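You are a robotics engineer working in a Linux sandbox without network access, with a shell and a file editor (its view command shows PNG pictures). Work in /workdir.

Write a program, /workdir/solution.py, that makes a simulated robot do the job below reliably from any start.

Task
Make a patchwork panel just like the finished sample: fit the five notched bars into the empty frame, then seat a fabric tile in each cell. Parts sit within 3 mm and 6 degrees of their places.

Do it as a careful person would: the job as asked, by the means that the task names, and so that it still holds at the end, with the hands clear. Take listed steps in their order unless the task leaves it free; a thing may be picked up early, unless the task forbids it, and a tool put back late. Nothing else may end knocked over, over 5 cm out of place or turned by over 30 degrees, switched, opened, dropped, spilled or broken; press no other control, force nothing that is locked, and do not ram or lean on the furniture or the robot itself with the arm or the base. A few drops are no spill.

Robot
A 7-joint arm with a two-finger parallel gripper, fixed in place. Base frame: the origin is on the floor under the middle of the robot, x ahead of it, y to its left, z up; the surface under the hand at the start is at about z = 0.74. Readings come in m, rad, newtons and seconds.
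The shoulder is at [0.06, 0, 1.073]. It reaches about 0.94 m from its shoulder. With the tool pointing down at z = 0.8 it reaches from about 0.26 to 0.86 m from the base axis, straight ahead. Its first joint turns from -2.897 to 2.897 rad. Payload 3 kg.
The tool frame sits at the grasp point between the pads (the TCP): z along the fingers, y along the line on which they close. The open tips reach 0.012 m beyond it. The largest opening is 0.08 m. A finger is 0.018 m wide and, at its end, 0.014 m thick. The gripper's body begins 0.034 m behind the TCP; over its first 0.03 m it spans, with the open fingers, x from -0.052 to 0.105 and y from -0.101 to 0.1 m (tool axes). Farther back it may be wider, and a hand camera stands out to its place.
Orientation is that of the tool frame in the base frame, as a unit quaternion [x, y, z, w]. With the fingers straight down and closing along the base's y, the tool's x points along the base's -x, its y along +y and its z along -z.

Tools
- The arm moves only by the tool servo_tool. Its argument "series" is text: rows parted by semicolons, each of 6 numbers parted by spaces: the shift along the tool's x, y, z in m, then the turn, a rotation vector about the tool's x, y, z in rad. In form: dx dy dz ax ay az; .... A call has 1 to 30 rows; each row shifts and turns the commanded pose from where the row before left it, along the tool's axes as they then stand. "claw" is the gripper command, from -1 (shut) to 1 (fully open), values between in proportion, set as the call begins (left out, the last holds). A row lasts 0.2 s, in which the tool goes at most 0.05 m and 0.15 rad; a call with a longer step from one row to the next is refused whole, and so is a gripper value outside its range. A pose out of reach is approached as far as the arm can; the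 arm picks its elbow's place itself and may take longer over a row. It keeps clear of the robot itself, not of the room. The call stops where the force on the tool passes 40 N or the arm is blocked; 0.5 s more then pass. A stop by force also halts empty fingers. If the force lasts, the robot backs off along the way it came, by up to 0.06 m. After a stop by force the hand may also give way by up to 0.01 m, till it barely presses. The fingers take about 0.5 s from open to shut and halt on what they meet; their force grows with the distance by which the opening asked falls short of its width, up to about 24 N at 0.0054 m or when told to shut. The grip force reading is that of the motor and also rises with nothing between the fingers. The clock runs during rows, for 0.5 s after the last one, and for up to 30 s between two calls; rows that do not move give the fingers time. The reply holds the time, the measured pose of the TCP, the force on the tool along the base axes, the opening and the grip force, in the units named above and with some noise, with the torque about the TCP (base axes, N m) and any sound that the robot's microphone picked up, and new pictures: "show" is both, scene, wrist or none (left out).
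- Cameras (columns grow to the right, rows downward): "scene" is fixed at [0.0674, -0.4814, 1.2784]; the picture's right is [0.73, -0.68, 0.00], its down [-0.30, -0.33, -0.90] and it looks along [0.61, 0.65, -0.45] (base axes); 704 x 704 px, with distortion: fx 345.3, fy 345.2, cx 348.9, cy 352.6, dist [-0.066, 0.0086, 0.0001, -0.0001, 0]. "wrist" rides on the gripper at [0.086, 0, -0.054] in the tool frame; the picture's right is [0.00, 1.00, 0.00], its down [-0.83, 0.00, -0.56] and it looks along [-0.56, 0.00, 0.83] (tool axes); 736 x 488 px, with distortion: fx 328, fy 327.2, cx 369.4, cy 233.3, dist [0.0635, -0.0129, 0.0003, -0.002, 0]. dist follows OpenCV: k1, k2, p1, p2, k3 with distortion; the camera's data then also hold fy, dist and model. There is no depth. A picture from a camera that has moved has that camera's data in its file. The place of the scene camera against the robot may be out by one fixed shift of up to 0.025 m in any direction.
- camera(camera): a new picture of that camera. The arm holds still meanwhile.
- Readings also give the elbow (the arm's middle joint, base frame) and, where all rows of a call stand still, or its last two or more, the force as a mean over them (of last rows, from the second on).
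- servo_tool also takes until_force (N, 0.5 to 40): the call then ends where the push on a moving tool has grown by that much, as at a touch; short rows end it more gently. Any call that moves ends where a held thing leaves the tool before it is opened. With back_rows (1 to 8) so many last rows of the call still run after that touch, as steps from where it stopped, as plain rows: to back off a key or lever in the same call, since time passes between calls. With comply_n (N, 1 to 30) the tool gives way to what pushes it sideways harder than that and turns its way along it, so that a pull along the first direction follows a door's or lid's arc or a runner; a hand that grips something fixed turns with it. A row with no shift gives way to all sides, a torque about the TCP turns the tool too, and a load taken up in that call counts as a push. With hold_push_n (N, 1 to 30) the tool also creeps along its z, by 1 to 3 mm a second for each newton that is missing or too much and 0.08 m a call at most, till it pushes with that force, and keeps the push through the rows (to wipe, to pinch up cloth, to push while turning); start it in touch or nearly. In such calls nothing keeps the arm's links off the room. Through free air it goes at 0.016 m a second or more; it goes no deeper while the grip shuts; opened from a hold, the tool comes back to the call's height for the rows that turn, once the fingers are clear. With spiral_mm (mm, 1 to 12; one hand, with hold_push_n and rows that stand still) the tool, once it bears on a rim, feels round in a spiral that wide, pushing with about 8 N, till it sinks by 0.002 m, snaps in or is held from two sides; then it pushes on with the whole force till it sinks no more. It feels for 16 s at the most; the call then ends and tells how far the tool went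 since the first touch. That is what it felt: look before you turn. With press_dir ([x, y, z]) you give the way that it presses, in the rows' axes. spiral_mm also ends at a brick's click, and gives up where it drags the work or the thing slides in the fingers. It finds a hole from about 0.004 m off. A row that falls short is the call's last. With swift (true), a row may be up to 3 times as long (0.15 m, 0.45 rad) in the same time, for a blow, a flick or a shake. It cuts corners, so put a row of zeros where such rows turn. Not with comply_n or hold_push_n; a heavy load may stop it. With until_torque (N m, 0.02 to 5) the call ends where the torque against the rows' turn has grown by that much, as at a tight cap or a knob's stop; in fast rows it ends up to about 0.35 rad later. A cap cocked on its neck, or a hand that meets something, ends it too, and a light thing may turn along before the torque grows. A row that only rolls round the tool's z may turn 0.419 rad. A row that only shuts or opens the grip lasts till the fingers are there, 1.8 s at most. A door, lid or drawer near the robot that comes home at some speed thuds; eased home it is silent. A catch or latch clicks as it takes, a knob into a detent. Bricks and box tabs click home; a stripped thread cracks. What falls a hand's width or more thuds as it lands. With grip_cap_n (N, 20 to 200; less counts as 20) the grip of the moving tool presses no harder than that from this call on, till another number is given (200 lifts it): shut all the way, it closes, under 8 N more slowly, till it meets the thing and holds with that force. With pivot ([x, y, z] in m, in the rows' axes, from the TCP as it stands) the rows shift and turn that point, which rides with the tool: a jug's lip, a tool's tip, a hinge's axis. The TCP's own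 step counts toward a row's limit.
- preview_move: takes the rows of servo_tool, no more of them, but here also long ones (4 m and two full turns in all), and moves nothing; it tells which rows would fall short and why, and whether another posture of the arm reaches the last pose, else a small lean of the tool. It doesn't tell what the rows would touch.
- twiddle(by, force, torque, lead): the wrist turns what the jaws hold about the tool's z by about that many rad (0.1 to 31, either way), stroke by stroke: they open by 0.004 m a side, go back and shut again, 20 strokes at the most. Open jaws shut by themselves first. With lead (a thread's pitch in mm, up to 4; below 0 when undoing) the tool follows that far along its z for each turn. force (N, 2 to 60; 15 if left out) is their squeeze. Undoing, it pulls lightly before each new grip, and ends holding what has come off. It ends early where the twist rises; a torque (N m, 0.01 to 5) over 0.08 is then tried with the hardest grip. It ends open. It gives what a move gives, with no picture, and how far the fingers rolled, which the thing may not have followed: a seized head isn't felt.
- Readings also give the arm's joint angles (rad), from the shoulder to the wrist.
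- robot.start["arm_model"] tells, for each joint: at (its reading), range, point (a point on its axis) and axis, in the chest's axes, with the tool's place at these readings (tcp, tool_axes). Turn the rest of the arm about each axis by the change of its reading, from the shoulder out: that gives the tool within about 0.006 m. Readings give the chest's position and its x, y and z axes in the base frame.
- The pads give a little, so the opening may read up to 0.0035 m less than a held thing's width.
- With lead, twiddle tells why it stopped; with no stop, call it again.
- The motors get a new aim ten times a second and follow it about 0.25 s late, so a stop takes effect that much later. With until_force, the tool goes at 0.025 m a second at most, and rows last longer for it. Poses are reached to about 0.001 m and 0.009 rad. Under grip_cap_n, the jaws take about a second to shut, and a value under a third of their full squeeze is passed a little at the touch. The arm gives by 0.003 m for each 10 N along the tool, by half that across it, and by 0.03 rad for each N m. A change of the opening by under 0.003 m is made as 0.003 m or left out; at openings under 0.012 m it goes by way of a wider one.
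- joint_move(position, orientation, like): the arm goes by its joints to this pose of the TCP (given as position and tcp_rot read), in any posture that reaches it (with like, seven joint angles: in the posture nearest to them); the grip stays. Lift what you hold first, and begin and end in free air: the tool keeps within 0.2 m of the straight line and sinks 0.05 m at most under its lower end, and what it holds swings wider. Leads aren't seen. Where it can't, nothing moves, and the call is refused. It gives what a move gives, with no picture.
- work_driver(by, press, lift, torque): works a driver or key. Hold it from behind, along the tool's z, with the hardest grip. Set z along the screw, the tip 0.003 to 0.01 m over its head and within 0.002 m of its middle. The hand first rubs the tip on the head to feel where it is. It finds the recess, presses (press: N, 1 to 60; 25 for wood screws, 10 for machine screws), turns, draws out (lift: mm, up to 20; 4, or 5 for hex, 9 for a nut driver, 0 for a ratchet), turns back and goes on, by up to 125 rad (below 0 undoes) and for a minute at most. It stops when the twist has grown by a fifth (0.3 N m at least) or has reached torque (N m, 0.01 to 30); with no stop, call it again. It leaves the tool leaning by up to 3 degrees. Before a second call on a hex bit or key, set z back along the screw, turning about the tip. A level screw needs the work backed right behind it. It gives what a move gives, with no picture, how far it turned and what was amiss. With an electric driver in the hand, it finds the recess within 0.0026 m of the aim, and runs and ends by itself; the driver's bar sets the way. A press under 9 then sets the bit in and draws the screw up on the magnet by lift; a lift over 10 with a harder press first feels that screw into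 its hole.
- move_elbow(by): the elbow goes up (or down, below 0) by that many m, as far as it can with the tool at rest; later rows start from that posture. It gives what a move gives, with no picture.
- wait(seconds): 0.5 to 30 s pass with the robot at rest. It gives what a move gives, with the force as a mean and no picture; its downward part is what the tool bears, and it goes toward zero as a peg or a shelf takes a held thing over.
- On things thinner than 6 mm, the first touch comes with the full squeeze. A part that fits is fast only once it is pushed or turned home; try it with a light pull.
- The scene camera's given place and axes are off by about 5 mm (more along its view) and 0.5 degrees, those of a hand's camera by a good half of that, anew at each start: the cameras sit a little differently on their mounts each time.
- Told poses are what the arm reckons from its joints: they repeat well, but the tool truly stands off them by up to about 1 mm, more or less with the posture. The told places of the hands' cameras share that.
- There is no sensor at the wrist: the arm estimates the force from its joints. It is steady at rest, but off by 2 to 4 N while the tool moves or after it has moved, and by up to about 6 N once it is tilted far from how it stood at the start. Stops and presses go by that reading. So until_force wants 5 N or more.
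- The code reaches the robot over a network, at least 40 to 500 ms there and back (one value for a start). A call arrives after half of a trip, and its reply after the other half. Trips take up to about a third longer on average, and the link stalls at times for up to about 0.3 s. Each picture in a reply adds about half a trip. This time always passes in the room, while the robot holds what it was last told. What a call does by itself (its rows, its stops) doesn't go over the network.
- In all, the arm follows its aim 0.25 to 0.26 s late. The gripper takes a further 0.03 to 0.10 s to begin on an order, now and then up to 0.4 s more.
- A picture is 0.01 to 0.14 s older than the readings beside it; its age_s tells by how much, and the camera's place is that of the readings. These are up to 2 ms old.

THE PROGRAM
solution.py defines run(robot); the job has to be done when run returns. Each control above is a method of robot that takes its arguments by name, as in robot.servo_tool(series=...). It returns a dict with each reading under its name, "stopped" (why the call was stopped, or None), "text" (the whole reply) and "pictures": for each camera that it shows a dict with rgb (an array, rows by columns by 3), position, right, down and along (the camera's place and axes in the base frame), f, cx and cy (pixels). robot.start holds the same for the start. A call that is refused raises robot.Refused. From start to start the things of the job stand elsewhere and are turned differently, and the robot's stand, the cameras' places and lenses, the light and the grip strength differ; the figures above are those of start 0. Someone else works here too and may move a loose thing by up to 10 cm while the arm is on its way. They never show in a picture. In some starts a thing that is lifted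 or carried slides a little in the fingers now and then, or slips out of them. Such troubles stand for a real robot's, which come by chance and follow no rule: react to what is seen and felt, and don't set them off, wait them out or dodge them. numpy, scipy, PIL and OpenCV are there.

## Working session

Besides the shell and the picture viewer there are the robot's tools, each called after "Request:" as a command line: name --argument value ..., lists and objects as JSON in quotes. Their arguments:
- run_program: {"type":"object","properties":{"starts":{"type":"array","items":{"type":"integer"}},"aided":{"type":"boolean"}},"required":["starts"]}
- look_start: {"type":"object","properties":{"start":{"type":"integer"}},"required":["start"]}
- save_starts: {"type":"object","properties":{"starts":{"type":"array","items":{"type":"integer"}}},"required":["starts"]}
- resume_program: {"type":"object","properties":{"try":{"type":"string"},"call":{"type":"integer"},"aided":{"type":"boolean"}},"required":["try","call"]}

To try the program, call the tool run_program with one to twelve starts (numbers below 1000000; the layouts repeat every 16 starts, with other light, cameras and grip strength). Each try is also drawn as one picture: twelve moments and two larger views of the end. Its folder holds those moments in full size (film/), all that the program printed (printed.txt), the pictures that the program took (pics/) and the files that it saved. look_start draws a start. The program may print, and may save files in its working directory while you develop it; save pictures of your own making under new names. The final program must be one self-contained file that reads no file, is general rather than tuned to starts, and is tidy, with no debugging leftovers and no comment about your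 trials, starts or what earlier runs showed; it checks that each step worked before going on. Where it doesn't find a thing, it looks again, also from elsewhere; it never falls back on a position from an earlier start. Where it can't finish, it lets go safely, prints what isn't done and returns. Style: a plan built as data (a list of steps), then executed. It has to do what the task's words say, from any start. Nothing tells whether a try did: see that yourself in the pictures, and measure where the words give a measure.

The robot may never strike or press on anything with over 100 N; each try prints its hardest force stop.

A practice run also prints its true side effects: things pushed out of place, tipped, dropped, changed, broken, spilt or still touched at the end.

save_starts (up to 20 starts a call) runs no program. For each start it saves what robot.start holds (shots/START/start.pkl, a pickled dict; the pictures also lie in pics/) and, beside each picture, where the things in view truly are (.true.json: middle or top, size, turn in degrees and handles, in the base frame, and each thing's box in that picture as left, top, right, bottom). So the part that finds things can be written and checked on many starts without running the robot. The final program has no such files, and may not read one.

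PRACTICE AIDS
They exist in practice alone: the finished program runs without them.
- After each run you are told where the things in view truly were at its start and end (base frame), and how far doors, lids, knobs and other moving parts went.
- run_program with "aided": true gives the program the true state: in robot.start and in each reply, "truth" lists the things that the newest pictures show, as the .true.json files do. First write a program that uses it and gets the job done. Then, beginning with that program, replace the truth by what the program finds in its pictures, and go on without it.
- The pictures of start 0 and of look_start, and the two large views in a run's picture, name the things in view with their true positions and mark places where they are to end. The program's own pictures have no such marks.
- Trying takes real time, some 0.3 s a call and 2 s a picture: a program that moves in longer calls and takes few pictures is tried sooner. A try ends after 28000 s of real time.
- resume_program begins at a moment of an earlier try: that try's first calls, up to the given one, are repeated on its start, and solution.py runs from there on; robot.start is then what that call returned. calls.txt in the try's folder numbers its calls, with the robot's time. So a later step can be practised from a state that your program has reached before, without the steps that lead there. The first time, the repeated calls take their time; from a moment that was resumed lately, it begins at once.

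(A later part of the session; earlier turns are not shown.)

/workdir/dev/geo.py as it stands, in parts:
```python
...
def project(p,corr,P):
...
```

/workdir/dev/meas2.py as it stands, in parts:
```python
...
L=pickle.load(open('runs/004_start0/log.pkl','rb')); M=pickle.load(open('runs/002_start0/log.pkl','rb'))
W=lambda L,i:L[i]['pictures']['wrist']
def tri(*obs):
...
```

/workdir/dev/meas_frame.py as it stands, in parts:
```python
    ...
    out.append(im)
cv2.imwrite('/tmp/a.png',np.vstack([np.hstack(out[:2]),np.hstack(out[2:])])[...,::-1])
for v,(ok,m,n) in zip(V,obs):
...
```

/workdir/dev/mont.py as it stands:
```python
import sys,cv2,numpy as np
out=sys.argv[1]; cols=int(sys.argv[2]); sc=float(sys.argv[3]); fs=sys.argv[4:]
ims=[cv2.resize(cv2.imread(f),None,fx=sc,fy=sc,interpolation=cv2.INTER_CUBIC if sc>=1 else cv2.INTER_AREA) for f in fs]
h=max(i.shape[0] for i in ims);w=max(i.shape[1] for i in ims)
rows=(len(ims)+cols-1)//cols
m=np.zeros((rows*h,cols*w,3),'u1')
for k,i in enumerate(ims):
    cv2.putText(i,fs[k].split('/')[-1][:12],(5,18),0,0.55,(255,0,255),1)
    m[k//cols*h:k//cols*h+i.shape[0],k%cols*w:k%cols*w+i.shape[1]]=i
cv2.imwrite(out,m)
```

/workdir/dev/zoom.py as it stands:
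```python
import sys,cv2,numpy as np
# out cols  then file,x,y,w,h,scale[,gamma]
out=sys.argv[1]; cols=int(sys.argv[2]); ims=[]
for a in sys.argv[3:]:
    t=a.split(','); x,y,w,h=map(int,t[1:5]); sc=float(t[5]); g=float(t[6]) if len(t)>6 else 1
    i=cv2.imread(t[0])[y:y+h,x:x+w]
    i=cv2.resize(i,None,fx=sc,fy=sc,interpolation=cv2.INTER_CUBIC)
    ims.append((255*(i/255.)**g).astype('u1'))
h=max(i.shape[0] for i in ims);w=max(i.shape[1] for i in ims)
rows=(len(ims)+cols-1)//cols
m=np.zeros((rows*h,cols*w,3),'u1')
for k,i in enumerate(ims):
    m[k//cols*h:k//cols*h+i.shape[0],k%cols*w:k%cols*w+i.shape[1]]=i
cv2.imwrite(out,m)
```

Request:
run_program --starts '[16,18,19,20,21,22,23,24,25,26,27,28]' --aided true

```text
start 16: the program ran to its end; ended at 25 s after 9 calls; force stops 0; side effects: none; picture: runs/006_start16/film.png
truly, at the start (base frame, m): empty panel frame middle [0.671, 0.052, 0.752], turned -84.0 degrees; long lattice bar middle [0.767, 0.216, 0.747], turned -1.0 degrees; long lattice bar middle [0.724, 0.381, 0.762], turned -92.0 degrees; short lattice bar middle [0.684, 0.383, 0.762], turned -92.0 degrees; short lattice bar middle [0.644, 0.384, 0.762], turned -92.0 degrees; short lattice bar middle [0.604, 0.386, 0.762], turned -92.0 degrees; red fabric tile middle [0.512, -0.323, 0.752], turned -147.0 degrees; two-colour fabric tile middle [0.483, -0.127, 0.752], turned 163.0 degrees; two-colour fabric tile middle [0.648, -0.149, 0.752], turned 127.0 degrees; red fabric tile middle [0.537, -0.215, 0.752], turned -29.0 degrees; yellow fabric tile middle [0.408, 0.3, 0.752], turned 22.0 degrees; blue fabric tile middle [0.865, -0.121, 0.752], turned -108.0 degrees; blue fabric tile middle [0.43, 0.406, 0.752], turned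 -1.0 degrees; yellow fabric tile middle [0.338, -0.085, 0.752], turned -165.0 degrees; red fabric tile middle [0.468, -0.011, 0.752], turned -57.0 degrees; two-colour fabric tile middle [0.502, 0.194, 0.752], turned 130.0 degrees
truly, at the end (base frame, m): empty panel frame middle [0.671, 0.052, 0.752], turned -84.0 degrees; long lattice bar middle [0.767, 0.216, 0.747], turned -1.0 degrees; long lattice bar middle [0.724, 0.381, 0.762], turned -92.0 degrees; short lattice bar middle [0.684, 0.383, 0.762], turned -92.0 degrees; short lattice bar middle [0.644, 0.384, 0.762], turned -92.0 degrees; short lattice bar middle [0.604, 0.386, 0.762], turned -92.0 degrees; red fabric tile middle [0.512, -0.323, 0.752], turned -147.0 degrees; two-colour fabric tile middle [0.483, -0.127, 0.752], turned 163.0 degrees; two-colour fabric tile middle [0.648, -0.149, 0.752], turned 127.0 degrees; red fabric tile middle [0.537, -0.215, 0.752], turned -29.0 degrees; yellow fabric tile middle [0.408, 0.3, 0.752], turned 22.0 degrees; blue fabric tile middle [0.865, -0.121, 0.752], turned -108.0 degrees; blue fabric tile middle [0.43, 0.406, 0.752], turned -1.0 degrees; yellow fabric tile middle [0.338, -0.085, 0.752], turned -165.0 degrees; red fabric tile middle [0.468, -0.011, 0.752], turned -57.0 degrees; two-colour fabric tile middle [0.502, 0.194, 0.752], turned 130.0 degrees

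start 18: the program ran to its end; ended at 29 s after 9 calls; force stops 0; side effects: none; picture: runs/006_start18/film.png
truly, at the start (base frame, m): empty panel frame middle [0.71, 0.17, 0.752], turned -90.0 degrees; long lattice bar middle [0.608, 0.325, 0.747], turned 4.0 degrees; long lattice bar middle [0.566, 0.602, 0.747], turned -7.0 degrees; short lattice bar middle [0.723, 0.445, 0.762], turned -95.0 degrees; short lattice bar middle [0.684, 0.448, 0.762], turned -95.0 degrees; short lattice bar middle [0.644, 0.452, 0.762], turned -95.0 degrees; red fabric tile middle [0.648, -0.033, 0.752], turned -145.0 degrees; two-colour fabric tile middle [0.758, -0.135, 0.752], turned -109.0 degrees; two-colour fabric tile middle [0.611, -0.149, 0.752], turned -84.0 degrees; red fabric tile middle [0.871, -0.119, 0.752], turned -82.0 degrees; yellow fabric tile middle [0.542, 0.416, 0.752], turned 65.0 degrees; blue fabric tile middle [0.438, 0.056, 0.752], turned -168.0 degrees; blue fabric tile middle [0.545, 0.094, 0.752], turned -6.0 degrees; yellow fabric tile middle [0.589, -0.248, 0.752], turned 101.0 degrees; red fabric tile middle [0.778, -0.269, 0.752], turned 56.0 degrees; two-colour fabric tile middle [0.511, -0.074, 0.752], turned -91.0 degrees
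truly, at the end (base frame, m): empty panel frame middle [0.71, 0.17, 0.752], turned -90.0 degrees; long lattice bar middle [0.608, 0.325, 0.747], turned 4.0 degrees; long lattice bar middle [0.566, 0.602, 0.747], turned -7.0 degrees; short lattice bar middle [0.723, 0.445, 0.762], turned -95.0 degrees; short lattice bar middle [0.684, 0.448, 0.762], turned -95.0 degrees; short lattice bar middle [0.644, 0.452, 0.762], turned -95.0 degrees; red fabric tile middle [0.648, -0.033, 0.752], turned -145.0 degrees; two-colour fabric tile middle [0.758, -0.135, 0.752], turned -109.0 degrees; two-colour fabric tile middle [0.611, -0.149, 0.752], turned -84.0 degrees; red fabric tile middle [0.871, -0.119, 0.752], turned -82.0 degrees; yellow fabric tile middle [0.542, 0.416, 0.752], turned 65.0 degrees; blue fabric tile middle [0.438, 0.056, 0.752], turned -168.0 degrees; blue fabric tile middle [0.545, 0.094, 0.752], turned -6.0 degrees; yellow fabric tile middle [0.589, -0.248, 0.752], turned 101.0 degrees; red fabric tile middle [0.778, -0.269, 0.752], turned 56.0 degrees; two-colour fabric tile middle [0.511, -0.074, 0.752], turned -91.0 degrees

start 19: the program ran to its end; ended at 25 s after 9 calls; force stops 0; side effects: none; picture: runs/006_start19/film.png
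truly, at the start (base frame, m): empty panel frame middle [0.663, 0.109, 0.752], turned 0.0 degrees; long lattice bar middle [0.725, 0.366, 0.762], turned -85.0 degrees; long lattice bar middle [0.768, 0.379, 0.747], turned 104.0 degrees; short lattice bar middle [0.645, 0.36, 0.762], turned -85.0 degrees; short lattice bar middle [0.605, 0.357, 0.762], turned -85.0 degrees; short lattice bar middle [0.566, 0.354, 0.762], turned -85.0 degrees; red fabric tile middle [0.668, -0.099, 0.752], turned 33.0 degrees; two-colour fabric tile middle [0.469, -0.072, 0.752], turned 47.0 degrees; two-colour fabric tile middle [0.721, -0.179, 0.752], turned 161.0 degrees; red fabric tile middle [0.836, -0.221, 0.752], turned -159.0 degrees; yellow fabric tile middle [0.476, 0.196, 0.752], turned -105.0 degrees; blue fabric tile middle [0.799, -0.377, 0.752], turned 4.0 degrees; blue fabric tile middle [0.52, 0.526, 0.752], turned -24.0 degrees; yellow fabric tile middle [0.737, -0.29, 0.752], turned 174.0 degrees; red fabric tile middle [0.445, -0.247, 0.752], turned 70.0 degrees; two-colour fabric tile middle [0.555, -0.059, 0.752], turned -134.0 degrees
truly, at the end (base frame, m): empty panel frame middle [0.663, 0.109, 0.752], turned 0.0 degrees; long lattice bar middle [0.725, 0.366, 0.762], turned -85.0 degrees; long lattice bar middle [0.768, 0.379, 0.747], turned 104.0 degrees; short lattice bar middle [0.645, 0.36, 0.762], turned -85.0 degrees; short lattice bar middle [0.605, 0.357, 0.762], turned -85.0 degrees; short lattice bar middle [0.566, 0.354, 0.762], turned -85.0 degrees; red fabric tile middle [0.668, -0.099, 0.752], turned 33.0 degrees; two-colour fabric tile middle [0.469, -0.072, 0.752], turned 47.0 degrees; two-colour fabric tile middle [0.721, -0.179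, 0.752], turned 161.0 degrees; red fabric tile middle [0.836, -0.221, 0.752], turned -159.0 degrees; yellow fabric tile middle [0.476, 0.196, 0.752], turned -105.0 degrees; blue fabric tile middle [0.799, -0.377, 0.752], turned 4.0 degrees; blue fabric tile middle [0.52, 0.526, 0.752], turned -24.0 degrees; yellow fabric tile middle [0.737, -0.29, 0.752], turned 174.0 degrees; red fabric tile middle [0.445, -0.247, 0.752], turned 70.0 degrees; two-colour fabric tile middle [0.555, -0.059, 0.752], turned -134.0 degrees

start 20: the program ran to its end; ended at 28 s after 9 calls; force stops 0; side effects: none; picture: runs/006_start20/film.png
truly, at the start (base frame, m): empty panel frame middle [0.66, 0.02, 0.752], turned -90.0 degrees; long lattice bar middle [0.794, 0.319, 0.762], turned -98.0 degrees; long lattice bar middle [0.86, 0.335, 0.747], turned 64.0 degrees; short lattice bar middle [0.715, 0.33, 0.762], turned -98.0 degrees; short lattice bar middle [0.676, 0.336, 0.762], turned -98.0 degrees; short lattice bar middle [0.636, 0.342, 0.762], turned -98.0 degrees; red fabric tile middle [0.362, -0.209, 0.752], turned -74.0 degrees; two-colour fabric tile middle [0.82, -0.421, 0.752], turned 26.0 degrees; two-colour fabric tile middle [0.657, -0.346, 0.752], turned -4.0 degrees; red fabric tile middle [0.544, -0.367, 0.752], turned -160.0 degrees; yellow fabric tile middle [0.42, 0.236, 0.752], turned -83.0 degrees; blue fabric tile middle [0.49, 0.011, 0.752], turned -77.0 degrees; blue fabric tile middle [0.574, 0.512, 0.752], turned -82.0 degrees; yellow fabric tile middle [0.441, -0.151, 0.752], turned -30.0 degrees; red fabric tile middle [0.62, -0.157, 0.752], turned -48.0 degrees; two-colour fabric tile middle [0.643, -0.259, 0.752],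 turned 128.0 degrees
truly, at the end (base frame, m): empty panel frame middle [0.66, 0.02, 0.752], turned -90.0 degrees; long lattice bar middle [0.794, 0.319, 0.762], turned -98.0 degrees; long lattice bar middle [0.86, 0.335, 0.747], turned 64.0 degrees; short lattice bar middle [0.715, 0.33, 0.762], turned -98.0 degrees; short lattice bar middle [0.676, 0.336, 0.762], turned -98.0 degrees; short lattice bar middle [0.636, 0.342, 0.762], turned -98.0 degrees; red fabric tile middle [0.362, -0.209, 0.752], turned -74.0 degrees; two-colour fabric tile middle [0.82, -0.421, 0.752], turned 26.0 degrees; two-colour fabric tile middle [0.657, -0.346, 0.752], turned -4.0 degrees; red fabric tile middle [0.544, -0.367, 0.752], turned -160.0 degrees; yellow fabric tile middle [0.42, 0.236, 0.752], turned -83.0 degrees; blue fabric tile middle [0.49, 0.011, 0.752], turned -77.0 degrees; blue fabric tile middle [0.574, 0.512, 0.752], turned -82.0 degrees; yellow fabric tile middle [0.441, -0.151, 0.752], turned -30.0 degrees; red fabric tile middle [0.62, -0.157, 0.752], turned -48.0 degrees; two-colour fabric tile middle [0.643, -0.259, 0.752], turned 128.0 degrees

start 21: the program ran to its end; ended at 25 s after 9 calls; force stops 0; side effects: none; picture: runs/006_start21/film.png
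truly, at the start (base frame, m): empty panel frame middle [0.664, 0.087, 0.752], turned -96.0 degrees; long lattice bar middle [0.817, 0.423, 0.747], turned 100.0 degrees; long lattice bar middle [0.697, 0.356, 0.762], turned -116.0 degrees; short lattice bar middle [0.661, 0.374, 0.762], turned -116.0 degrees; short lattice bar middle [0.625, 0.392, 0.762], turned -116.0 degrees; short lattice bar middle [0.59, 0.409, 0.762], turned -116.0 degrees; red fabric tile middle [0.694, -0.195, 0.752], turned 1.0 degrees; two-colour fabric tile middle [0.843, -0.252, 0.752], turned 165.0 degrees; two-colour fabric tile middle [0.764, -0.129, 0.752], turned 6.0 degrees; red fabric tile middle [0.603, -0.303, 0.752], turned -107.0 degrees; yellow fabric tile middle [0.488, 0.407, 0.752], turned 70.0 degrees; blue fabric tile middle [0.669, -0.428, 0.752], turned 91.0 degrees; blue fabric tile middle [0.453, 0.048, 0.752], turned -85.0 degrees; yellow fabric tile middle [0.298, -0.22, 0.752], turned 159.0 degrees; red fabric tile middle [0.475, -0.099, 0.752], turned -156.0 degrees; two-colour fabric tile middle [0.455, -0.31, 0.752], turned 101.0 degrees
truly, at the end (base frame, m): empty panel frame middle [0.664, 0.087, 0.752], turned -96.0 degrees; long lattice bar middle [0.817, 0.423, 0.747], turned 100.0 degrees; long lattice bar middle [0.697, 0.356, 0.762], turned -116.0 degrees; short lattice bar middle [0.661, 0.374, 0.762], turned -116.0 degrees; short lattice bar middle [0.625, 0.392, 0.762], turned -116.0 degrees; short lattice bar middle [0.59, 0.409, 0.762], turned -116.0 degrees; red fabric tile middle [0.694, -0.195, 0.752], turned 1.0 degrees; two-colour fabric tile middle [0.843, -0.252, 0.752], turned 165.0 degrees; two-colour fabric tile middle [0.764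, -0.129, 0.752], turned 6.0 degrees; red fabric tile middle [0.603, -0.303, 0.752], turned -107.0 degrees; yellow fabric tile middle [0.488, 0.407, 0.752], turned 70.0 degrees; blue fabric tile middle [0.669, -0.428, 0.752], turned 91.0 degrees; blue fabric tile middle [0.453, 0.048, 0.752], turned -85.0 degrees; yellow fabric tile middle [0.298, -0.22, 0.752], turned 159.0 degrees; red fabric tile middle [0.475, -0.099, 0.752], turned -156.0 degrees; two-colour fabric tile middle [0.455, -0.31, 0.752], turned 101.0 degrees

start 22: the program ran to its end; ended at 24 s after 9 calls; force stops 0; side effects: none; picture: runs/006_start22/film.png
truly, at the start (base frame, m): empty panel frame middle [0.566, 0.033, 0.752], turned 176.0 degrees; long lattice bar middle [0.859, 0.367, 0.747], turned -74.0 degrees; long lattice bar middle [0.758, 0.367, 0.762], turned -104.0 degrees; short lattice bar middle [0.719, 0.377, 0.762], turned -104.0 degrees; short lattice bar middle [0.68, 0.386, 0.762], turned -104.0 degrees; short lattice bar middle [0.642, 0.396, 0.762], turned -104.0 degrees; red fabric tile middle [0.487, -0.261, 0.752], turned -138.0 degrees; two-colour fabric tile middle [0.661, -0.142, 0.752], turned -81.0 degrees; two-colour fabric tile middle [0.573, -0.326, 0.752], turned -147.0 degrees; red fabric tile middle [0.671, -0.382, 0.752], turned -2.0 degrees; yellow fabric tile middle [0.77, 0.085, 0.752], turned -123.0 degrees; blue fabric tile middle [0.846, -0.208, 0.752], turned -7.0 degrees; blue fabric tile middle [0.68, 0.542, 0.752], turned 25.0 degrees; yellow fabric tile middle [0.7, -0.298, 0.752], turned -95.0 degrees; red fabric tile middle [0.504, -0.15, 0.752], turned -98.0 degrees; two-colour fabric tile middle [0.682,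 -0.216, 0.752], turned -68.0 degrees
truly, at the end (base frame, m): empty panel frame middle [0.566, 0.033, 0.752], turned 176.0 degrees; long lattice bar middle [0.859, 0.367, 0.747], turned -74.0 degrees; long lattice bar middle [0.758, 0.367, 0.762], turned -104.0 degrees; short lattice bar middle [0.719, 0.377, 0.762], turned -104.0 degrees; short lattice bar middle [0.68, 0.386, 0.762], turned -104.0 degrees; short lattice bar middle [0.642, 0.396, 0.762], turned -104.0 degrees; red fabric tile middle [0.487, -0.261, 0.752], turned -138.0 degrees; two-colour fabric tile middle [0.661, -0.142, 0.752], turned -81.0 degrees; two-colour fabric tile middle [0.573, -0.326, 0.752], turned -147.0 degrees; red fabric tile middle [0.671, -0.382, 0.752], turned -2.0 degrees; yellow fabric tile middle [0.77, 0.085, 0.752], turned -123.0 degrees; blue fabric tile middle [0.846, -0.208, 0.752], turned -7.0 degrees; blue fabric tile middle [0.68, 0.542, 0.752], turned 25.0 degrees; yellow fabric tile middle [0.7, -0.298, 0.752], turned -95.0 degrees; red fabric tile middle [0.504, -0.15, 0.752], turned -98.0 degrees; two-colour fabric tile middle [0.682, -0.216, 0.752], turned -68.0 degrees

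start 23: the program ran to its end; ended at 24 s after 9 calls; force stops 0; side effects: none; picture: runs/006_start23/film.png
truly, at the start (base frame, m): empty panel frame middle [0.634, 0.091, 0.752], turned 90.0 degrees; long lattice bar middle [0.809, 0.472, 0.747], turned 91.0 degrees; long lattice bar middle [0.697, 0.436, 0.762], turned -115.0 degrees; short lattice bar middle [0.661, 0.453, 0.762], turned -115.0 degrees; short lattice bar middle [0.624, 0.469, 0.762], turned -115.0 degrees; short lattice bar middle [0.588, 0.486, 0.762], turned -115.0 degrees; red fabric tile middle [0.434, 0.013, 0.752], turned 178.0 degrees; two-colour fabric tile middle [0.675, -0.108, 0.752], turned 164.0 degrees; two-colour fabric tile middle [0.438, 0.145, 0.752], turned 90.0 degrees; red fabric tile middle [0.789, -0.083, 0.752], turned 17.0 degrees; yellow fabric tile middle [0.316, 0.315, 0.752], turned -99.0 degrees; blue fabric tile middle [0.571, -0.128, 0.752], turned -28.0 degrees; blue fabric tile middle [0.87, 0.256, 0.752], turned 103.0 degrees; yellow fabric tile middle [0.601, -0.242, 0.752], turned 26.0 degrees; red fabric tile middle [0.343, -0.202, 0.752], turned -144.0 degrees; two-colour fabric tile middle [0.46, -0.255, 0.752], turned 41.0 degrees
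truly, at the end (base frame, m): empty panel frame middle [0.634, 0.091, 0.752], turned 90.0 degrees; long lattice bar middle [0.809, 0.472, 0.747], turned 91.0 degrees; long lattice bar middle [0.697, 0.436, 0.762], turned -115.0 degrees; short lattice bar middle [0.661, 0.453, 0.762], turned -115.0 degrees; short lattice bar middle [0.624, 0.469, 0.762], turned -115.0 degrees; short lattice bar middle [0.588, 0.486, 0.762], turned -115.0 degrees; red fabric tile middle [0.434, 0.013, 0.752], turned 178.0 degrees; two-colour fabric tile middle [0.675, -0.108, 0.752], turned 164.0 degrees; two-colour fabric tile middle [0.438, 0.145, 0.752], turned 90.0 degrees; red fabric tile middle [0.789, -0.083, 0.752], turned 17.0 degrees; yellow fabric tile middle [0.316, 0.315, 0.752], turned -99.0 degrees; blue fabric tile middle [0.571, -0.128, 0.752], turned -28.0 degrees; blue fabric tile middle [0.87, 0.256, 0.752], turned 103.0 degrees; yellow fabric tile middle [0.601, -0.242, 0.752], turned 26.0 degrees; red fabric tile middle [0.343, -0.202, 0.752], turned -144.0 degrees; two-colour fabric tile middle [0.46, -0.255, 0.752], turned 41.0 degrees

start 24: the program ran to its end; ended at 24 s after 9 calls; force stops 0; side effects: none; picture: runs/006_start24/film.png
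truly, at the start (base frame, m): empty panel frame middle [0.634, -0.057, 0.752], turned -91.0 degrees; long lattice bar middle [0.826, 0.26, 0.747], turned -89.0 degrees; long lattice bar middle [0.719, 0.207, 0.762], turned -88.0 degrees; short lattice bar middle [0.679, 0.205, 0.762], turned -88.0 degrees; short lattice bar middle [0.639, 0.203, 0.762], turned -88.0 degrees; short lattice bar middle [0.599, 0.202, 0.762], turned -88.0 degrees; red fabric tile middle [0.407, -0.39, 0.752], turned -41.0 degrees; two-colour fabric tile middle [0.77, -0.431, 0.752], turned 175.0 degrees; two-colour fabric tile middle [0.412, -0.109, 0.752], turned -96.0 degrees; red fabric tile middle [0.64, -0.323, 0.752], turned 104.0 degrees; yellow fabric tile middle [0.424, 0.171, 0.752], turned 70.0 degrees; blue fabric tile middle [0.898, -0.239, 0.752], turned 146.0 degrees; blue fabric tile middle [0.486, 0.349, 0.752], turned -106.0 degrees; yellow fabric tile middle [0.747, -0.277, 0.752], turned -158.0 degrees; red fabric tile middle [0.562, -0.385, 0.752], turned -23.0 degrees; two-colour fabric tile middle [0.385, -0.203, 0.752], turned -81.0 degrees
truly, at the end (base frame, m): empty panel frame middle [0.634, -0.057, 0.752], turned -91.0 degrees; long lattice bar middle [0.826, 0.26, 0.747], turned -89.0 degrees; long lattice bar middle [0.719, 0.207, 0.762], turned -88.0 degrees; short lattice bar middle [0.679, 0.205, 0.762], turned -88.0 degrees; short lattice bar middle [0.639, 0.203, 0.762], turned -88.0 degrees; short lattice bar middle [0.599, 0.202, 0.762], turned -88.0 degrees; red fabric tile middle [0.407, -0.39, 0.752], turned -41.0 degrees; two-colour fabric tile middle [0.77, -0.431, 0.752], turned 175.0 degrees; two-colour fabric tile middle [0.412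, -0.109, 0.752], turned -96.0 degrees; red fabric tile middle [0.64, -0.323, 0.752], turned 104.0 degrees; yellow fabric tile middle [0.424, 0.171, 0.752], turned 70.0 degrees; blue fabric tile middle [0.898, -0.239, 0.752], turned 146.0 degrees; blue fabric tile middle [0.486, 0.349, 0.752], turned -106.0 degrees; yellow fabric tile middle [0.747, -0.277, 0.752], turned -158.0 degrees; red fabric tile middle [0.562, -0.385, 0.752], turned -23.0 degrees; two-colour fabric tile middle [0.385, -0.203, 0.752], turned -81.0 degrees

start 25: the program ran to its end; ended at 25 s after 9 calls; force stops 0; side effects: none; picture: runs/006_start25/film.png
truly, at the start (base frame, m): empty panel frame middle [0.681, -0.055, 0.752], turned -7.0 degrees; long lattice bar middle [0.834, 0.212, 0.762], turned -97.0 degrees; long lattice bar middle [0.899, 0.249, 0.747], turned -88.0 degrees; short lattice bar middle [0.755, 0.221, 0.762], turned -97.0 degrees; short lattice bar middle [0.715, 0.226, 0.762], turned -97.0 degrees; short lattice bar middle [0.676, 0.231, 0.762], turned -97.0 degrees; red fabric tile middle [0.809, -0.253, 0.752], turned -141.0 degrees; two-colour fabric tile middle [0.713, -0.232, 0.752], turned 110.0 degrees; two-colour fabric tile middle [0.426, -0.387, 0.752], turned 135.0 degrees; red fabric tile middle [0.436, -0.162, 0.752], turned -69.0 degrees; yellow fabric tile middle [0.595, 0.375, 0.752], turned 140.0 degrees; blue fabric tile middle [0.475, -0.086, 0.752], turned 0.0 degrees; blue fabric tile middle [0.34, 0.209, 0.752], turned -155.0 degrees; yellow fabric tile middle [0.659, -0.368, 0.752], turned -17.0 degrees; red fabric tile middle [0.754, -0.363, 0.752], turned -79.0 degrees; two-colour fabric tile middle [0.622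, -0.255, 0.752], turned -119.0 degrees
truly, at the end (base frame, m): empty panel frame middle [0.681, -0.055, 0.752], turned -7.0 degrees; long lattice bar middle [0.834, 0.212, 0.762], turned -97.0 degrees; long lattice bar middle [0.899, 0.249, 0.747], turned -88.0 degrees; short lattice bar middle [0.755, 0.221, 0.762], turned -97.0 degrees; short lattice bar middle [0.715, 0.226, 0.762], turned -97.0 degrees; short lattice bar middle [0.676, 0.231, 0.762], turned -97.0 degrees; red fabric tile middle [0.809, -0.253, 0.752], turned -141.0 degrees; two-colour fabric tile middle [0.713, -0.232, 0.752], turned 110.0 degrees; two-colour fabric tile middle [0.426, -0.387, 0.752], turned 135.0 degrees; red fabric tile middle [0.436, -0.162, 0.752], turned -69.0 degrees; yellow fabric tile middle [0.595, 0.375, 0.752], turned 140.0 degrees; blue fabric tile middle [0.475, -0.086, 0.752], turned 0.0 degrees; blue fabric tile middle [0.34, 0.209, 0.752], turned -155.0 degrees; yellow fabric tile middle [0.659, -0.368, 0.752], turned -17.0 degrees; red fabric tile middle [0.754, -0.363, 0.752], turned -79.0 degrees; two-colour fabric tile middle [0.622, -0.255, 0.752], turned -119.0 degrees

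start 26: the program ran to its end; ended at 23 s after 9 calls; force stops 0; side effects: none; picture: runs/006_start26/film.png
truly, at the start (base frame, m): empty panel frame middle [0.675, -0.016, 0.752], turned -175.0 degrees; long lattice bar middle [0.867, 0.307, 0.762], turned -100.0 degrees; long lattice bar middle [0.828, 0.314, 0.762], turned -100.0 degrees; short lattice bar middle [0.789, 0.321, 0.762], turned -100.0 degrees; short lattice bar middle [0.749, 0.328, 0.762], turned -100.0 degrees; short lattice bar middle [0.71, 0.335, 0.762], turned -100.0 degrees; red fabric tile middle [0.442, 0.104, 0.752], turned -161.0 degrees; two-colour fabric tile middle [0.348, -0.257, 0.752], turned 86.0 degrees; two-colour fabric tile middle [0.873, -0.251, 0.752], turned -29.0 degrees; red fabric tile middle [0.52, -0.232, 0.752], turned -160.0 degrees; yellow fabric tile middle [0.451, 0.324, 0.752], turned -159.0 degrees; blue fabric tile middle [0.624, -0.425, 0.752], turned -123.0 degrees; blue fabric tile middle [0.618, 0.519, 0.752], turned 30.0 degrees; yellow fabric tile middle [0.695, -0.187, 0.752], turned -5.0 degrees; red fabric tile middle [0.488, -0.392, 0.752], turned 127.0 degrees; two-colour fabric tile middle [0.777, -0.222, 0.752], turned 40.0 degrees
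truly, at the end (base frame, m): empty panel frame middle [0.675, -0.016, 0.752], turned -175.0 degrees; long lattice bar middle [0.867, 0.307, 0.762], turned -100.0 degrees; long lattice bar middle [0.828, 0.314, 0.762], turned -100.0 degrees; short lattice bar middle [0.789, 0.321, 0.762], turned -100.0 degrees; short lattice bar middle [0.749, 0.328, 0.762], turned -100.0 degrees; short lattice bar middle [0.71, 0.335, 0.762], turned -100.0 degrees; red fabric tile middle [0.442, 0.104, 0.752], turned -161.0 degrees; two-colour fabric tile middle [0.348, -0.257, 0.752], turned 86.0 degrees; two-colour fabric tile middle [0.873, -0.251, 0.752], turned -29.0 degrees; red fabric tile middle [0.52, -0.232, 0.752], turned -160.0 degrees; yellow fabric tile middle [0.451, 0.324, 0.752], turned -159.0 degrees; blue fabric tile middle [0.624, -0.425, 0.752], turned -123.0 degrees; blue fabric tile middle [0.618, 0.519, 0.752], turned 30.0 degrees; yellow fabric tile middle [0.695, -0.187, 0.752], turned -5.0 degrees; red fabric tile middle [0.488, -0.392, 0.752], turned 127.0 degrees; two-colour fabric tile middle [0.777, -0.222, 0.752], turned 40.0 degrees

start 27: the program ran to its end; ended at 25 s after 9 calls; force stops 0; side effects: none; picture: runs/006_start27/film.png
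truly, at the start (base frame, m): empty panel frame middle [0.673, 0.105, 0.752], turned 15.0 degrees; long lattice bar middle [0.849, 0.364, 0.747], turned -125.0 degrees; long lattice bar middle [0.433, 0.26, 0.747], turned 1.0 degrees; short lattice bar middle [0.691, 0.37, 0.762], turned -90.0 degrees; short lattice bar middle [0.651, 0.37, 0.762], turned -90.0 degrees; short lattice bar middle [0.611, 0.37, 0.762], turned -90.0 degrees; red fabric tile middle [0.438, -0.071, 0.752], turned -139.0 degrees; two-colour fabric tile middle [0.792, -0.215, 0.752], turned 97.0 degrees; two-colour fabric tile middle [0.699, -0.417, 0.752], turned 147.0 degrees; red fabric tile middle [0.713, -0.165, 0.752], turned 142.0 degrees; yellow fabric tile middle [0.448, 0.32, 0.752], turned -58.0 degrees; blue fabric tile middle [0.635, -0.143, 0.752], turned 5.0 degrees; blue fabric tile middle [0.417, 0.188, 0.752], turned 101.0 degrees; yellow fabric tile middle [0.444, -0.238, 0.752], turned 95.0 degrees; red fabric tile middle [0.598, -0.254, 0.752], turned -150.0 degrees; two-colour fabric tile middle [0.863, -0.304, 0.752], turned 0.0 degrees
truly, at the end (base frame, m): empty panel frame middle [0.673, 0.105, 0.752], turned 15.0 degrees; long lattice bar middle [0.849, 0.364, 0.747], turned -125.0 degrees; long lattice bar middle [0.433, 0.26, 0.747], turned 1.0 degrees; short lattice bar middle [0.691, 0.37, 0.762], turned -90.0 degrees; short lattice bar middle [0.651, 0.37, 0.762], turned -90.0 degrees; short lattice bar middle [0.611, 0.37, 0.762], turned -90.0 degrees; red fabric tile middle [0.438, -0.071, 0.752], turned -139.0 degrees; two-colour fabric tile middle [0.792, -0.215, 0.752], turned 97.0 degrees; two-colour fabric tile middle [0.699, -0.417, 0.752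], turned 147.0 degrees; red fabric tile middle [0.713, -0.165, 0.752], turned 142.0 degrees; yellow fabric tile middle [0.448, 0.32, 0.752], turned -58.0 degrees; blue fabric tile middle [0.635, -0.143, 0.752], turned 5.0 degrees; blue fabric tile middle [0.417, 0.188, 0.752], turned 101.0 degrees; yellow fabric tile middle [0.444, -0.238, 0.752], turned 95.0 degrees; red fabric tile middle [0.598, -0.254, 0.752], turned -150.0 degrees; two-colour fabric tile middle [0.863, -0.304, 0.752], turned 0.0 degrees

start 28: the program ran to its end; ended at 25 s after 9 calls; force stops 0; side effects: none; picture: runs/006_start28/film.png
truly, at the start (base frame, m): empty panel frame middle [0.477, 0.027, 0.752], turned 57.0 degrees; long lattice bar middle [0.765, 0.326, 0.762], turned -84.0 degrees; long lattice bar middle [0.725, 0.322, 0.762], turned -84.0 degrees; short lattice bar middle [0.686, 0.317, 0.762], turned -84.0 degrees; short lattice bar middle [0.646, 0.313, 0.762], turned -84.0 degrees; short lattice bar middle [0.606, 0.309, 0.762], turned -84.0 degrees; red fabric tile middle [0.685, -0.016, 0.752], turned 153.0 degrees; two-colour fabric tile middle [0.671, -0.352, 0.752], turned 85.0 degrees; two-colour fabric tile middle [0.484, -0.183, 0.752], turned 61.0 degrees; red fabric tile middle [0.763, -0.437, 0.752], turned 151.0 degrees; yellow fabric tile middle [0.469, 0.28, 0.752], turned 77.0 degrees; blue fabric tile middle [0.377, -0.205, 0.752], turned 122.0 degrees; blue fabric tile middle [0.57, 0.471, 0.752], turned -86.0 degrees; yellow fabric tile middle [0.864, -0.26, 0.752], turned -128.0 degrees; red fabric tile middle [0.776, -0.137, 0.752], turned 6.0 degrees; two-colour fabric tile middle [0.472, -0.335, 0.752], turned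 48.0 degrees
truly, at the end (base frame, m): empty panel frame middle [0.477, 0.027, 0.752], turned 57.0 degrees; long lattice bar middle [0.765, 0.326, 0.762], turned -84.0 degrees; long lattice bar middle [0.725, 0.322, 0.762], turned -84.0 degrees; short lattice bar middle [0.686, 0.317, 0.762], turned -84.0 degrees; short lattice bar middle [0.646, 0.313, 0.762], turned -84.0 degrees; short lattice bar middle [0.606, 0.309, 0.762], turned -84.0 degrees; red fabric tile middle [0.685, -0.016, 0.752], turned 153.0 degrees; two-colour fabric tile middle [0.671, -0.352, 0.752], turned 85.0 degrees; two-colour fabric tile middle [0.484, -0.183, 0.752], turned 61.0 degrees; red fabric tile middle [0.763, -0.437, 0.752], turned 151.0 degrees; yellow fabric tile middle [0.469, 0.28, 0.752], turned 77.0 degrees; blue fabric tile middle [0.377, -0.205, 0.752], turned 122.0 degrees; blue fabric tile middle [0.57, 0.471, 0.752], turned -86.0 degrees; yellow fabric tile middle [0.864, -0.26, 0.752], turned -128.0 degrees; red fabric tile middle [0.776, -0.137, 0.752], turned 6.0 degrees; two-colour fabric tile middle [0.472, -0.335, 0.752], turned 48.0 degrees
```

Request:
run_program --starts '[17,29,30,31]' --aided true

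```text
start 17: the program ran to its end; ended at 25 s after 9 calls; force stops 0; side effects: none; picture: runs/007_start17/film.png
truly, at the start (base frame, m): empty panel frame middle [0.634, 0.037, 0.752], turned -92.0 degrees; long lattice bar middle [0.795, 0.338, 0.751], turned -149.0 degrees; long lattice bar middle [0.675, 0.319, 0.762], turned -90.0 degrees; short lattice bar middle [0.635, 0.319, 0.762], turned -90.0 degrees; short lattice bar middle [0.595, 0.319, 0.762], turned -90.0 degrees; short lattice bar middle [0.555, 0.318, 0.762], turned -90.0 degrees; red fabric tile middle [0.494, -0.374, 0.752], turned 96.0 degrees; two-colour fabric tile middle [0.701, -0.306, 0.752], turned 151.0 degrees; two-colour fabric tile middle [0.571, -0.258, 0.752], turned -146.0 degrees; red fabric tile middle [0.901, -0.165, 0.752], turned -8.0 degrees; yellow fabric tile middle [0.591, 0.45, 0.752], turned 97.0 degrees; blue fabric tile middle [0.473, -0.14, 0.752], turned 139.0 degrees; blue fabric tile middle [0.379, 0.241, 0.752], turned 96.0 degrees; yellow fabric tile middle [0.3, -0.135, 0.752], turned 95.0 degrees; red fabric tile middle [0.788, -0.108, 0.752], turned -13.0 degrees; two-colour fabric tile middle [0.723, -0.208, 0.752], turned 111.0 degrees
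truly, at the end (base frame, m): empty panel frame middle [0.634, 0.037, 0.752], turned -92.0 degrees; long lattice bar middle [0.795, 0.338, 0.751], turned -149.0 degrees; long lattice bar middle [0.675, 0.319, 0.762], turned -90.0 degrees; short lattice bar middle [0.635, 0.319, 0.762], turned -90.0 degrees; short lattice bar middle [0.595, 0.319, 0.762], turned -90.0 degrees; short lattice bar middle [0.555, 0.318, 0.762], turned -90.0 degrees; red fabric tile middle [0.494, -0.374, 0.752], turned 96.0 degrees; two-colour fabric tile middle [0.701, -0.306, 0.752], turned 151.0 degrees; two-colour fabric tile middle [0.571, -0.258, 0.752], turned -146.0 degrees; red fabric tile middle [0.901, -0.165, 0.752], turned -8.0 degrees; yellow fabric tile middle [0.591, 0.45, 0.752], turned 97.0 degrees; blue fabric tile middle [0.473, -0.14, 0.752], turned 139.0 degrees; blue fabric tile middle [0.379, 0.241, 0.752], turned 96.0 degrees; yellow fabric tile middle [0.3, -0.135, 0.752], turned 95.0 degrees; red fabric tile middle [0.788, -0.108, 0.752], turned -13.0 degrees; two-colour fabric tile middle [0.723, -0.208, 0.752], turned 111.0 degrees

start 29: the program ran to its end; ended at 23 s after 9 calls; force stops 0; side effects: none; picture: runs/007_start29/film.png
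truly, at the start (base frame, m): empty panel frame middle [0.628, 0.028, 0.752], turned 162.0 degrees; long lattice bar middle [0.74, 0.322, 0.762], turned -85.0 degrees; long lattice bar middle [0.701, 0.318, 0.762], turned -85.0 degrees; short lattice bar middle [0.661, 0.315, 0.762], turned -85.0 degrees; short lattice bar middle [0.621, 0.311, 0.762], turned -85.0 degrees; short lattice bar middle [0.581, 0.308, 0.762], turned -85.0 degrees; red fabric tile middle [0.779, -0.233, 0.752], turned -57.0 degrees; two-colour fabric tile middle [0.664, -0.171, 0.752], turned -122.0 degrees; two-colour fabric tile middle [0.566, -0.206, 0.752], turned -96.0 degrees; red fabric tile middle [0.695, -0.297, 0.752], turned 122.0 degrees; yellow fabric tile middle [0.385, 0.383, 0.752], turned 32.0 degrees; blue fabric tile middle [0.692, -0.403, 0.752], turned -5.0 degrees; blue fabric tile middle [0.604, 0.48, 0.752], turned 116.0 degrees; yellow fabric tile middle [0.41, -0.354, 0.752], turned 98.0 degrees; red fabric tile middle [0.611, -0.352, 0.752], turned 54.0 degrees; two-colour fabric tile middle [0.615, -0.278, 0.752], turned -87.0 degrees
truly, at the end (base frame, m): empty panel frame middle [0.628, 0.028, 0.752], turned 162.0 degrees; long lattice bar middle [0.74, 0.322, 0.762], turned -85.0 degrees; long lattice bar middle [0.701, 0.318, 0.762], turned -85.0 degrees; short lattice bar middle [0.661, 0.315, 0.762], turned -85.0 degrees; short lattice bar middle [0.621, 0.311, 0.762], turned -85.0 degrees; short lattice bar middle [0.581, 0.308, 0.762], turned -85.0 degrees; red fabric tile middle [0.779, -0.233, 0.752], turned -57.0 degrees; two-colour fabric tile middle [0.664, -0.171, 0.752], turned -122.0 degrees; two-colour fabric tile middle [0.566,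 -0.206, 0.752], turned -96.0 degrees; red fabric tile middle [0.695, -0.297, 0.752], turned 122.0 degrees; yellow fabric tile middle [0.385, 0.383, 0.752], turned 32.0 degrees; blue fabric tile middle [0.692, -0.403, 0.752], turned -5.0 degrees; blue fabric tile middle [0.604, 0.48, 0.752], turned 116.0 degrees; yellow fabric tile middle [0.41, -0.354, 0.752], turned 98.0 degrees; red fabric tile middle [0.611, -0.352, 0.752], turned 54.0 degrees; two-colour fabric tile middle [0.615, -0.278, 0.752], turned -87.0 degrees

start 30: the program ran to its end; ended at 26 s after 9 calls; force stops 0; side effects: none; picture: runs/007_start30/film.png
truly, at the start (base frame, m): empty panel frame middle [0.724, -0.064, 0.752], turned -90.0 degrees; long lattice bar middle [0.723, 0.239, 0.762], turned -86.0 degrees; long lattice bar middle [0.684, 0.236, 0.762], turned -86.0 degrees; short lattice bar middle [0.644, 0.233, 0.762], turned -86.0 degrees; short lattice bar middle [0.604, 0.23, 0.762], turned -86.0 degrees; short lattice bar middle [0.564, 0.227, 0.762], turned -86.0 degrees; red fabric tile middle [0.678, -0.302, 0.752], turned 26.0 degrees; two-colour fabric tile middle [0.819, -0.346, 0.752], turned -100.0 degrees; two-colour fabric tile middle [0.669, -0.454, 0.752], turned -90.0 degrees; red fabric tile middle [0.402, -0.191, 0.752], turned -174.0 degrees; yellow fabric tile middle [0.614, 0.371, 0.752], turned -26.0 degrees; blue fabric tile middle [0.57, -0.367, 0.752], turned -172.0 degrees; blue fabric tile middle [0.908, 0.106, 0.752], turned 92.0 degrees; yellow fabric tile middle [0.572, -0.499, 0.752], turned -170.0 degrees; red fabric tile middle [0.504, -0.156, 0.752], turned -110.0 degrees; two-colour fabric tile middle [0.487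, -0.251, 0.752], turned 72.0 degrees
truly, at the end (base frame, m): empty panel frame middle [0.724, -0.064, 0.752], turned -90.0 degrees; long lattice bar middle [0.723, 0.239, 0.762], turned -86.0 degrees; long lattice bar middle [0.684, 0.236, 0.762], turned -86.0 degrees; short lattice bar middle [0.644, 0.233, 0.762], turned -86.0 degrees; short lattice bar middle [0.604, 0.23, 0.762], turned -86.0 degrees; short lattice bar middle [0.564, 0.227, 0.762], turned -86.0 degrees; red fabric tile middle [0.678, -0.302, 0.752], turned 26.0 degrees; two-colour fabric tile middle [0.819, -0.346, 0.752], turned -100.0 degrees; two-colour fabric tile middle [0.669, -0.454, 0.752], turned -90.0 degrees; red fabric tile middle [0.402, -0.191, 0.752], turned -174.0 degrees; yellow fabric tile middle [0.614, 0.371, 0.752], turned -26.0 degrees; blue fabric tile middle [0.57, -0.367, 0.752], turned -172.0 degrees; blue fabric tile middle [0.908, 0.106, 0.752], turned 92.0 degrees; yellow fabric tile middle [0.572, -0.499, 0.752], turned -170.0 degrees; red fabric tile middle [0.504, -0.156, 0.752], turned -110.0 degrees; two-colour fabric tile middle [0.487, -0.251, 0.752], turned 72.0 degrees

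start 31: the program ran to its end; ended at 23 s after 9 calls; force stops 0; side effects: none; picture: runs/007_start31/film.png
truly, at the start (base frame, m): empty panel frame middle [0.739, 0.045, 0.752], turned -74.0 degrees; long lattice bar middle [0.597, 0.436, 0.747], turned -104.0 degrees; long lattice bar middle [0.577, 0.136, 0.747], turned 96.0 degrees; short lattice bar middle [0.842, 0.326, 0.762], turned -118.0 degrees; short lattice bar middle [0.806, 0.345, 0.762], turned -118.0 degrees; short lattice bar middle [0.771, 0.363, 0.762], turned -118.0 degrees; red fabric tile middle [0.557, -0.196, 0.752], turned 136.0 degrees; two-colour fabric tile middle [0.759, -0.162, 0.752], turned -101.0 degrees; two-colour fabric tile middle [0.412, -0.091, 0.752], turned 140.0 degrees; red fabric tile middle [0.548, -0.05, 0.752], turned -72.0 degrees; yellow fabric tile middle [0.396, 0.027, 0.752], turned 36.0 degrees; blue fabric tile middle [0.399, -0.232, 0.752], turned 79.0 degrees; blue fabric tile middle [0.508, 0.04, 0.752], turned 94.0 degrees; yellow fabric tile middle [0.721, -0.398, 0.752], turned -134.0 degrees; red fabric tile middle [0.603, -0.419, 0.752], turned -27.0 degrees; two-colour fabric tile middle [0.761, -0.296, 0.752], turned -12.0 degrees
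truly, at the end (base frame, m): empty panel frame middle [0.739, 0.045, 0.752], turned -74.0 degrees; long lattice bar middle [0.597, 0.436, 0.747], turned -104.0 degrees; long lattice bar middle [0.577, 0.136, 0.747], turned 96.0 degrees; short lattice bar middle [0.842, 0.326, 0.762], turned -118.0 degrees; short lattice bar middle [0.806, 0.345, 0.762], turned -118.0 degrees; short lattice bar middle [0.771, 0.363, 0.762], turned -118.0 degrees; red fabric tile middle [0.557, -0.196, 0.752], turned 136.0 degrees; two-colour fabric tile middle [0.759, -0.162, 0.752], turned -101.0 degrees; two-colour fabric tile middle [0.412, -0.091, 0.752], turned 140.0 degrees; red fabric tile middle [0.548, -0.05, 0.752], turned -72.0 degrees; yellow fabric tile middle [0.396, 0.027, 0.752], turned 36.0 degrees; blue fabric tile middle [0.399, -0.232, 0.752], turned 79.0 degrees; blue fabric tile middle [0.508, 0.04, 0.752], turned 94.0 degrees; yellow fabric tile middle [0.721, -0.398, 0.752], turned -134.0 degrees; red fabric tile middle [0.603, -0.419, 0.752], turned -27.0 degrees; two-colour fabric tile middle [0.761, -0.296, 0.752], turned -12.0 degrees
```

```bash
cd /workdir; ls runs
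```

```text
002_start0
003_start0
004_start0
005_start1
006_start16
006_start18
006_start19
006_start20
006_start21
006_start22
006_start23
006_start24
006_start25
006_start26
006_start27
006_start28
007_start17
007_start29
007_start30
007_start31
```

```bash
cd /workdir
cat > dev/col.py <<'E'
import sys; sys.path.insert(0,'dev')
from geo import *
import glob
S={}
z6=np.zeros(6)
for f in sorted(glob.glob('runs/00[67]_start*/log.pkl')):
    L=pickle.load(open(f,'rb')); T={}
    for r in L:
        for t in r.get('truth',[]): T[(t['name'],tuple(t['centre']))]=t
    tabs=[]
    for r in L[2:]:
        if 'wrist' not in r['pictures']: continue
        p=r['pictures']['wrist']; im=np.log(cv2.GaussianBlur(p['rgb'].astype('f4'),(0,0),1.0)+8)
        F=np.dstack([im[...,0]-im[...,1],im[...,2]-im[...,1],im.mean(2)])
        m=(F[...,1]-F[...,0]>0.1)&(F[...,1]-F[...,0]<0.7); m[320:]=0
        tab=np.median(F[m],0); tabs.append(tab); F=F-tab
        S.setdefault('table',[]).append(F[m][::400])
        for t in T.values():
            R=Rot.from_euler('z',t['yaw'],degrees=True).as_matrix(); s=np.array(t['size'])
            g=np.random.rand(120,3)-.5; g[:,2]=.5; g*=s*[.8,.4 if 'bar' in t['name'] else .8,1]
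            uv=project(p,z6,g@R.T+t['centre']); ok=(uv[:,0]>20)&(uv[:,0]<716)&(uv[:,1]>10)&(uv[:,1]<315)
            S.setdefault(t['name'].split()[-1] if 'tile' not in t['name'] else t['name'].split()[0],[]).append(F[uv[ok,1].astype(int),uv[ok,0].astype(int)])
    tabs=np.array(tabs); print(f[5:16],tabs.mean(0).round(2),tabs.std(0).round(3))
col=dict(table=(128,128,128),frame=(0,0,0),bar=(0,160,0),red=(0,0,255),yellow=(0,200,220),blue=(255,0,0)); col['two-colour']=(255,0,255)
im=np.full((700,1500,3),255,'u1')
for k,v in S.items():
    v=np.vstack(v)[:5000]
    for a,b,l in v:
        cv2.circle(im,(int(200+a*280),int(220-b*240)),0,col[k]); cv2.circle(im,(int(1050+(a-b)*200),int(250-l*300)),0,col[k])
for a in np.arange(-.5,2.1,.5):
    cv2.putText(im,'%.1f'%a,(int(200+a*280),690),0,.5,0);cv2.putText(im,'%.1f'%-a,(0,int(220+a*240)),0,.5,0);cv2.putText(im,'%.1f'%a,(int(1050+a*200),690),0,.5,0);cv2.putText(im,'%.1f'%-a,(800,int(250+a*300)),0,.5,0)
cv2.imwrite('/tmp/a.png',im)
E
python3 dev/col.py
```

```text
006_start16 [-0.12  0.09  4.9 ] [0.005 0.008 0.072]
006_start18 [-0.11  0.04  4.85] [0.004 0.006 0.064]
006_start19 [-0.16  0.1   4.95] [0.008 0.009 0.084]
006_start20 [-0.16  0.08  4.89] [0.003 0.004 0.084]
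006_start21 [-0.09  0.03  4.85] [0.009 0.002 0.137]
006_start22 [-0.11  0.05  4.93] [0.002 0.004 0.133]
006_start23 [-0.16  0.09  4.94] [0.002 0.002 0.045]
006_start24 [-0.14  0.1   5.11] [0.003 0.005 0.161]
006_start25 [-0.16  0.15  4.88] [0.003 0.004 0.11 ]
006_start26 [-0.18  0.16  4.99] [0.004 0.019 0.152]
006_start27 [-0.2   0.11  4.95] [0.006 0.014 0.037]
006_start28 [-0.19  0.1   4.82] [0.007 0.004 0.112]
007_start17 [-0.1   0.06  4.85] [0.005 0.007 0.09 ]
007_start29 [-0.11  0.03  4.78] [0.005 0.054 0.133]
007_start30 [-0.12  0.06  4.8 ] [0.004 0.004 0.058]
007_start31 [-0.16  0.11  4.91] [0.001 0.002 0.016]
```

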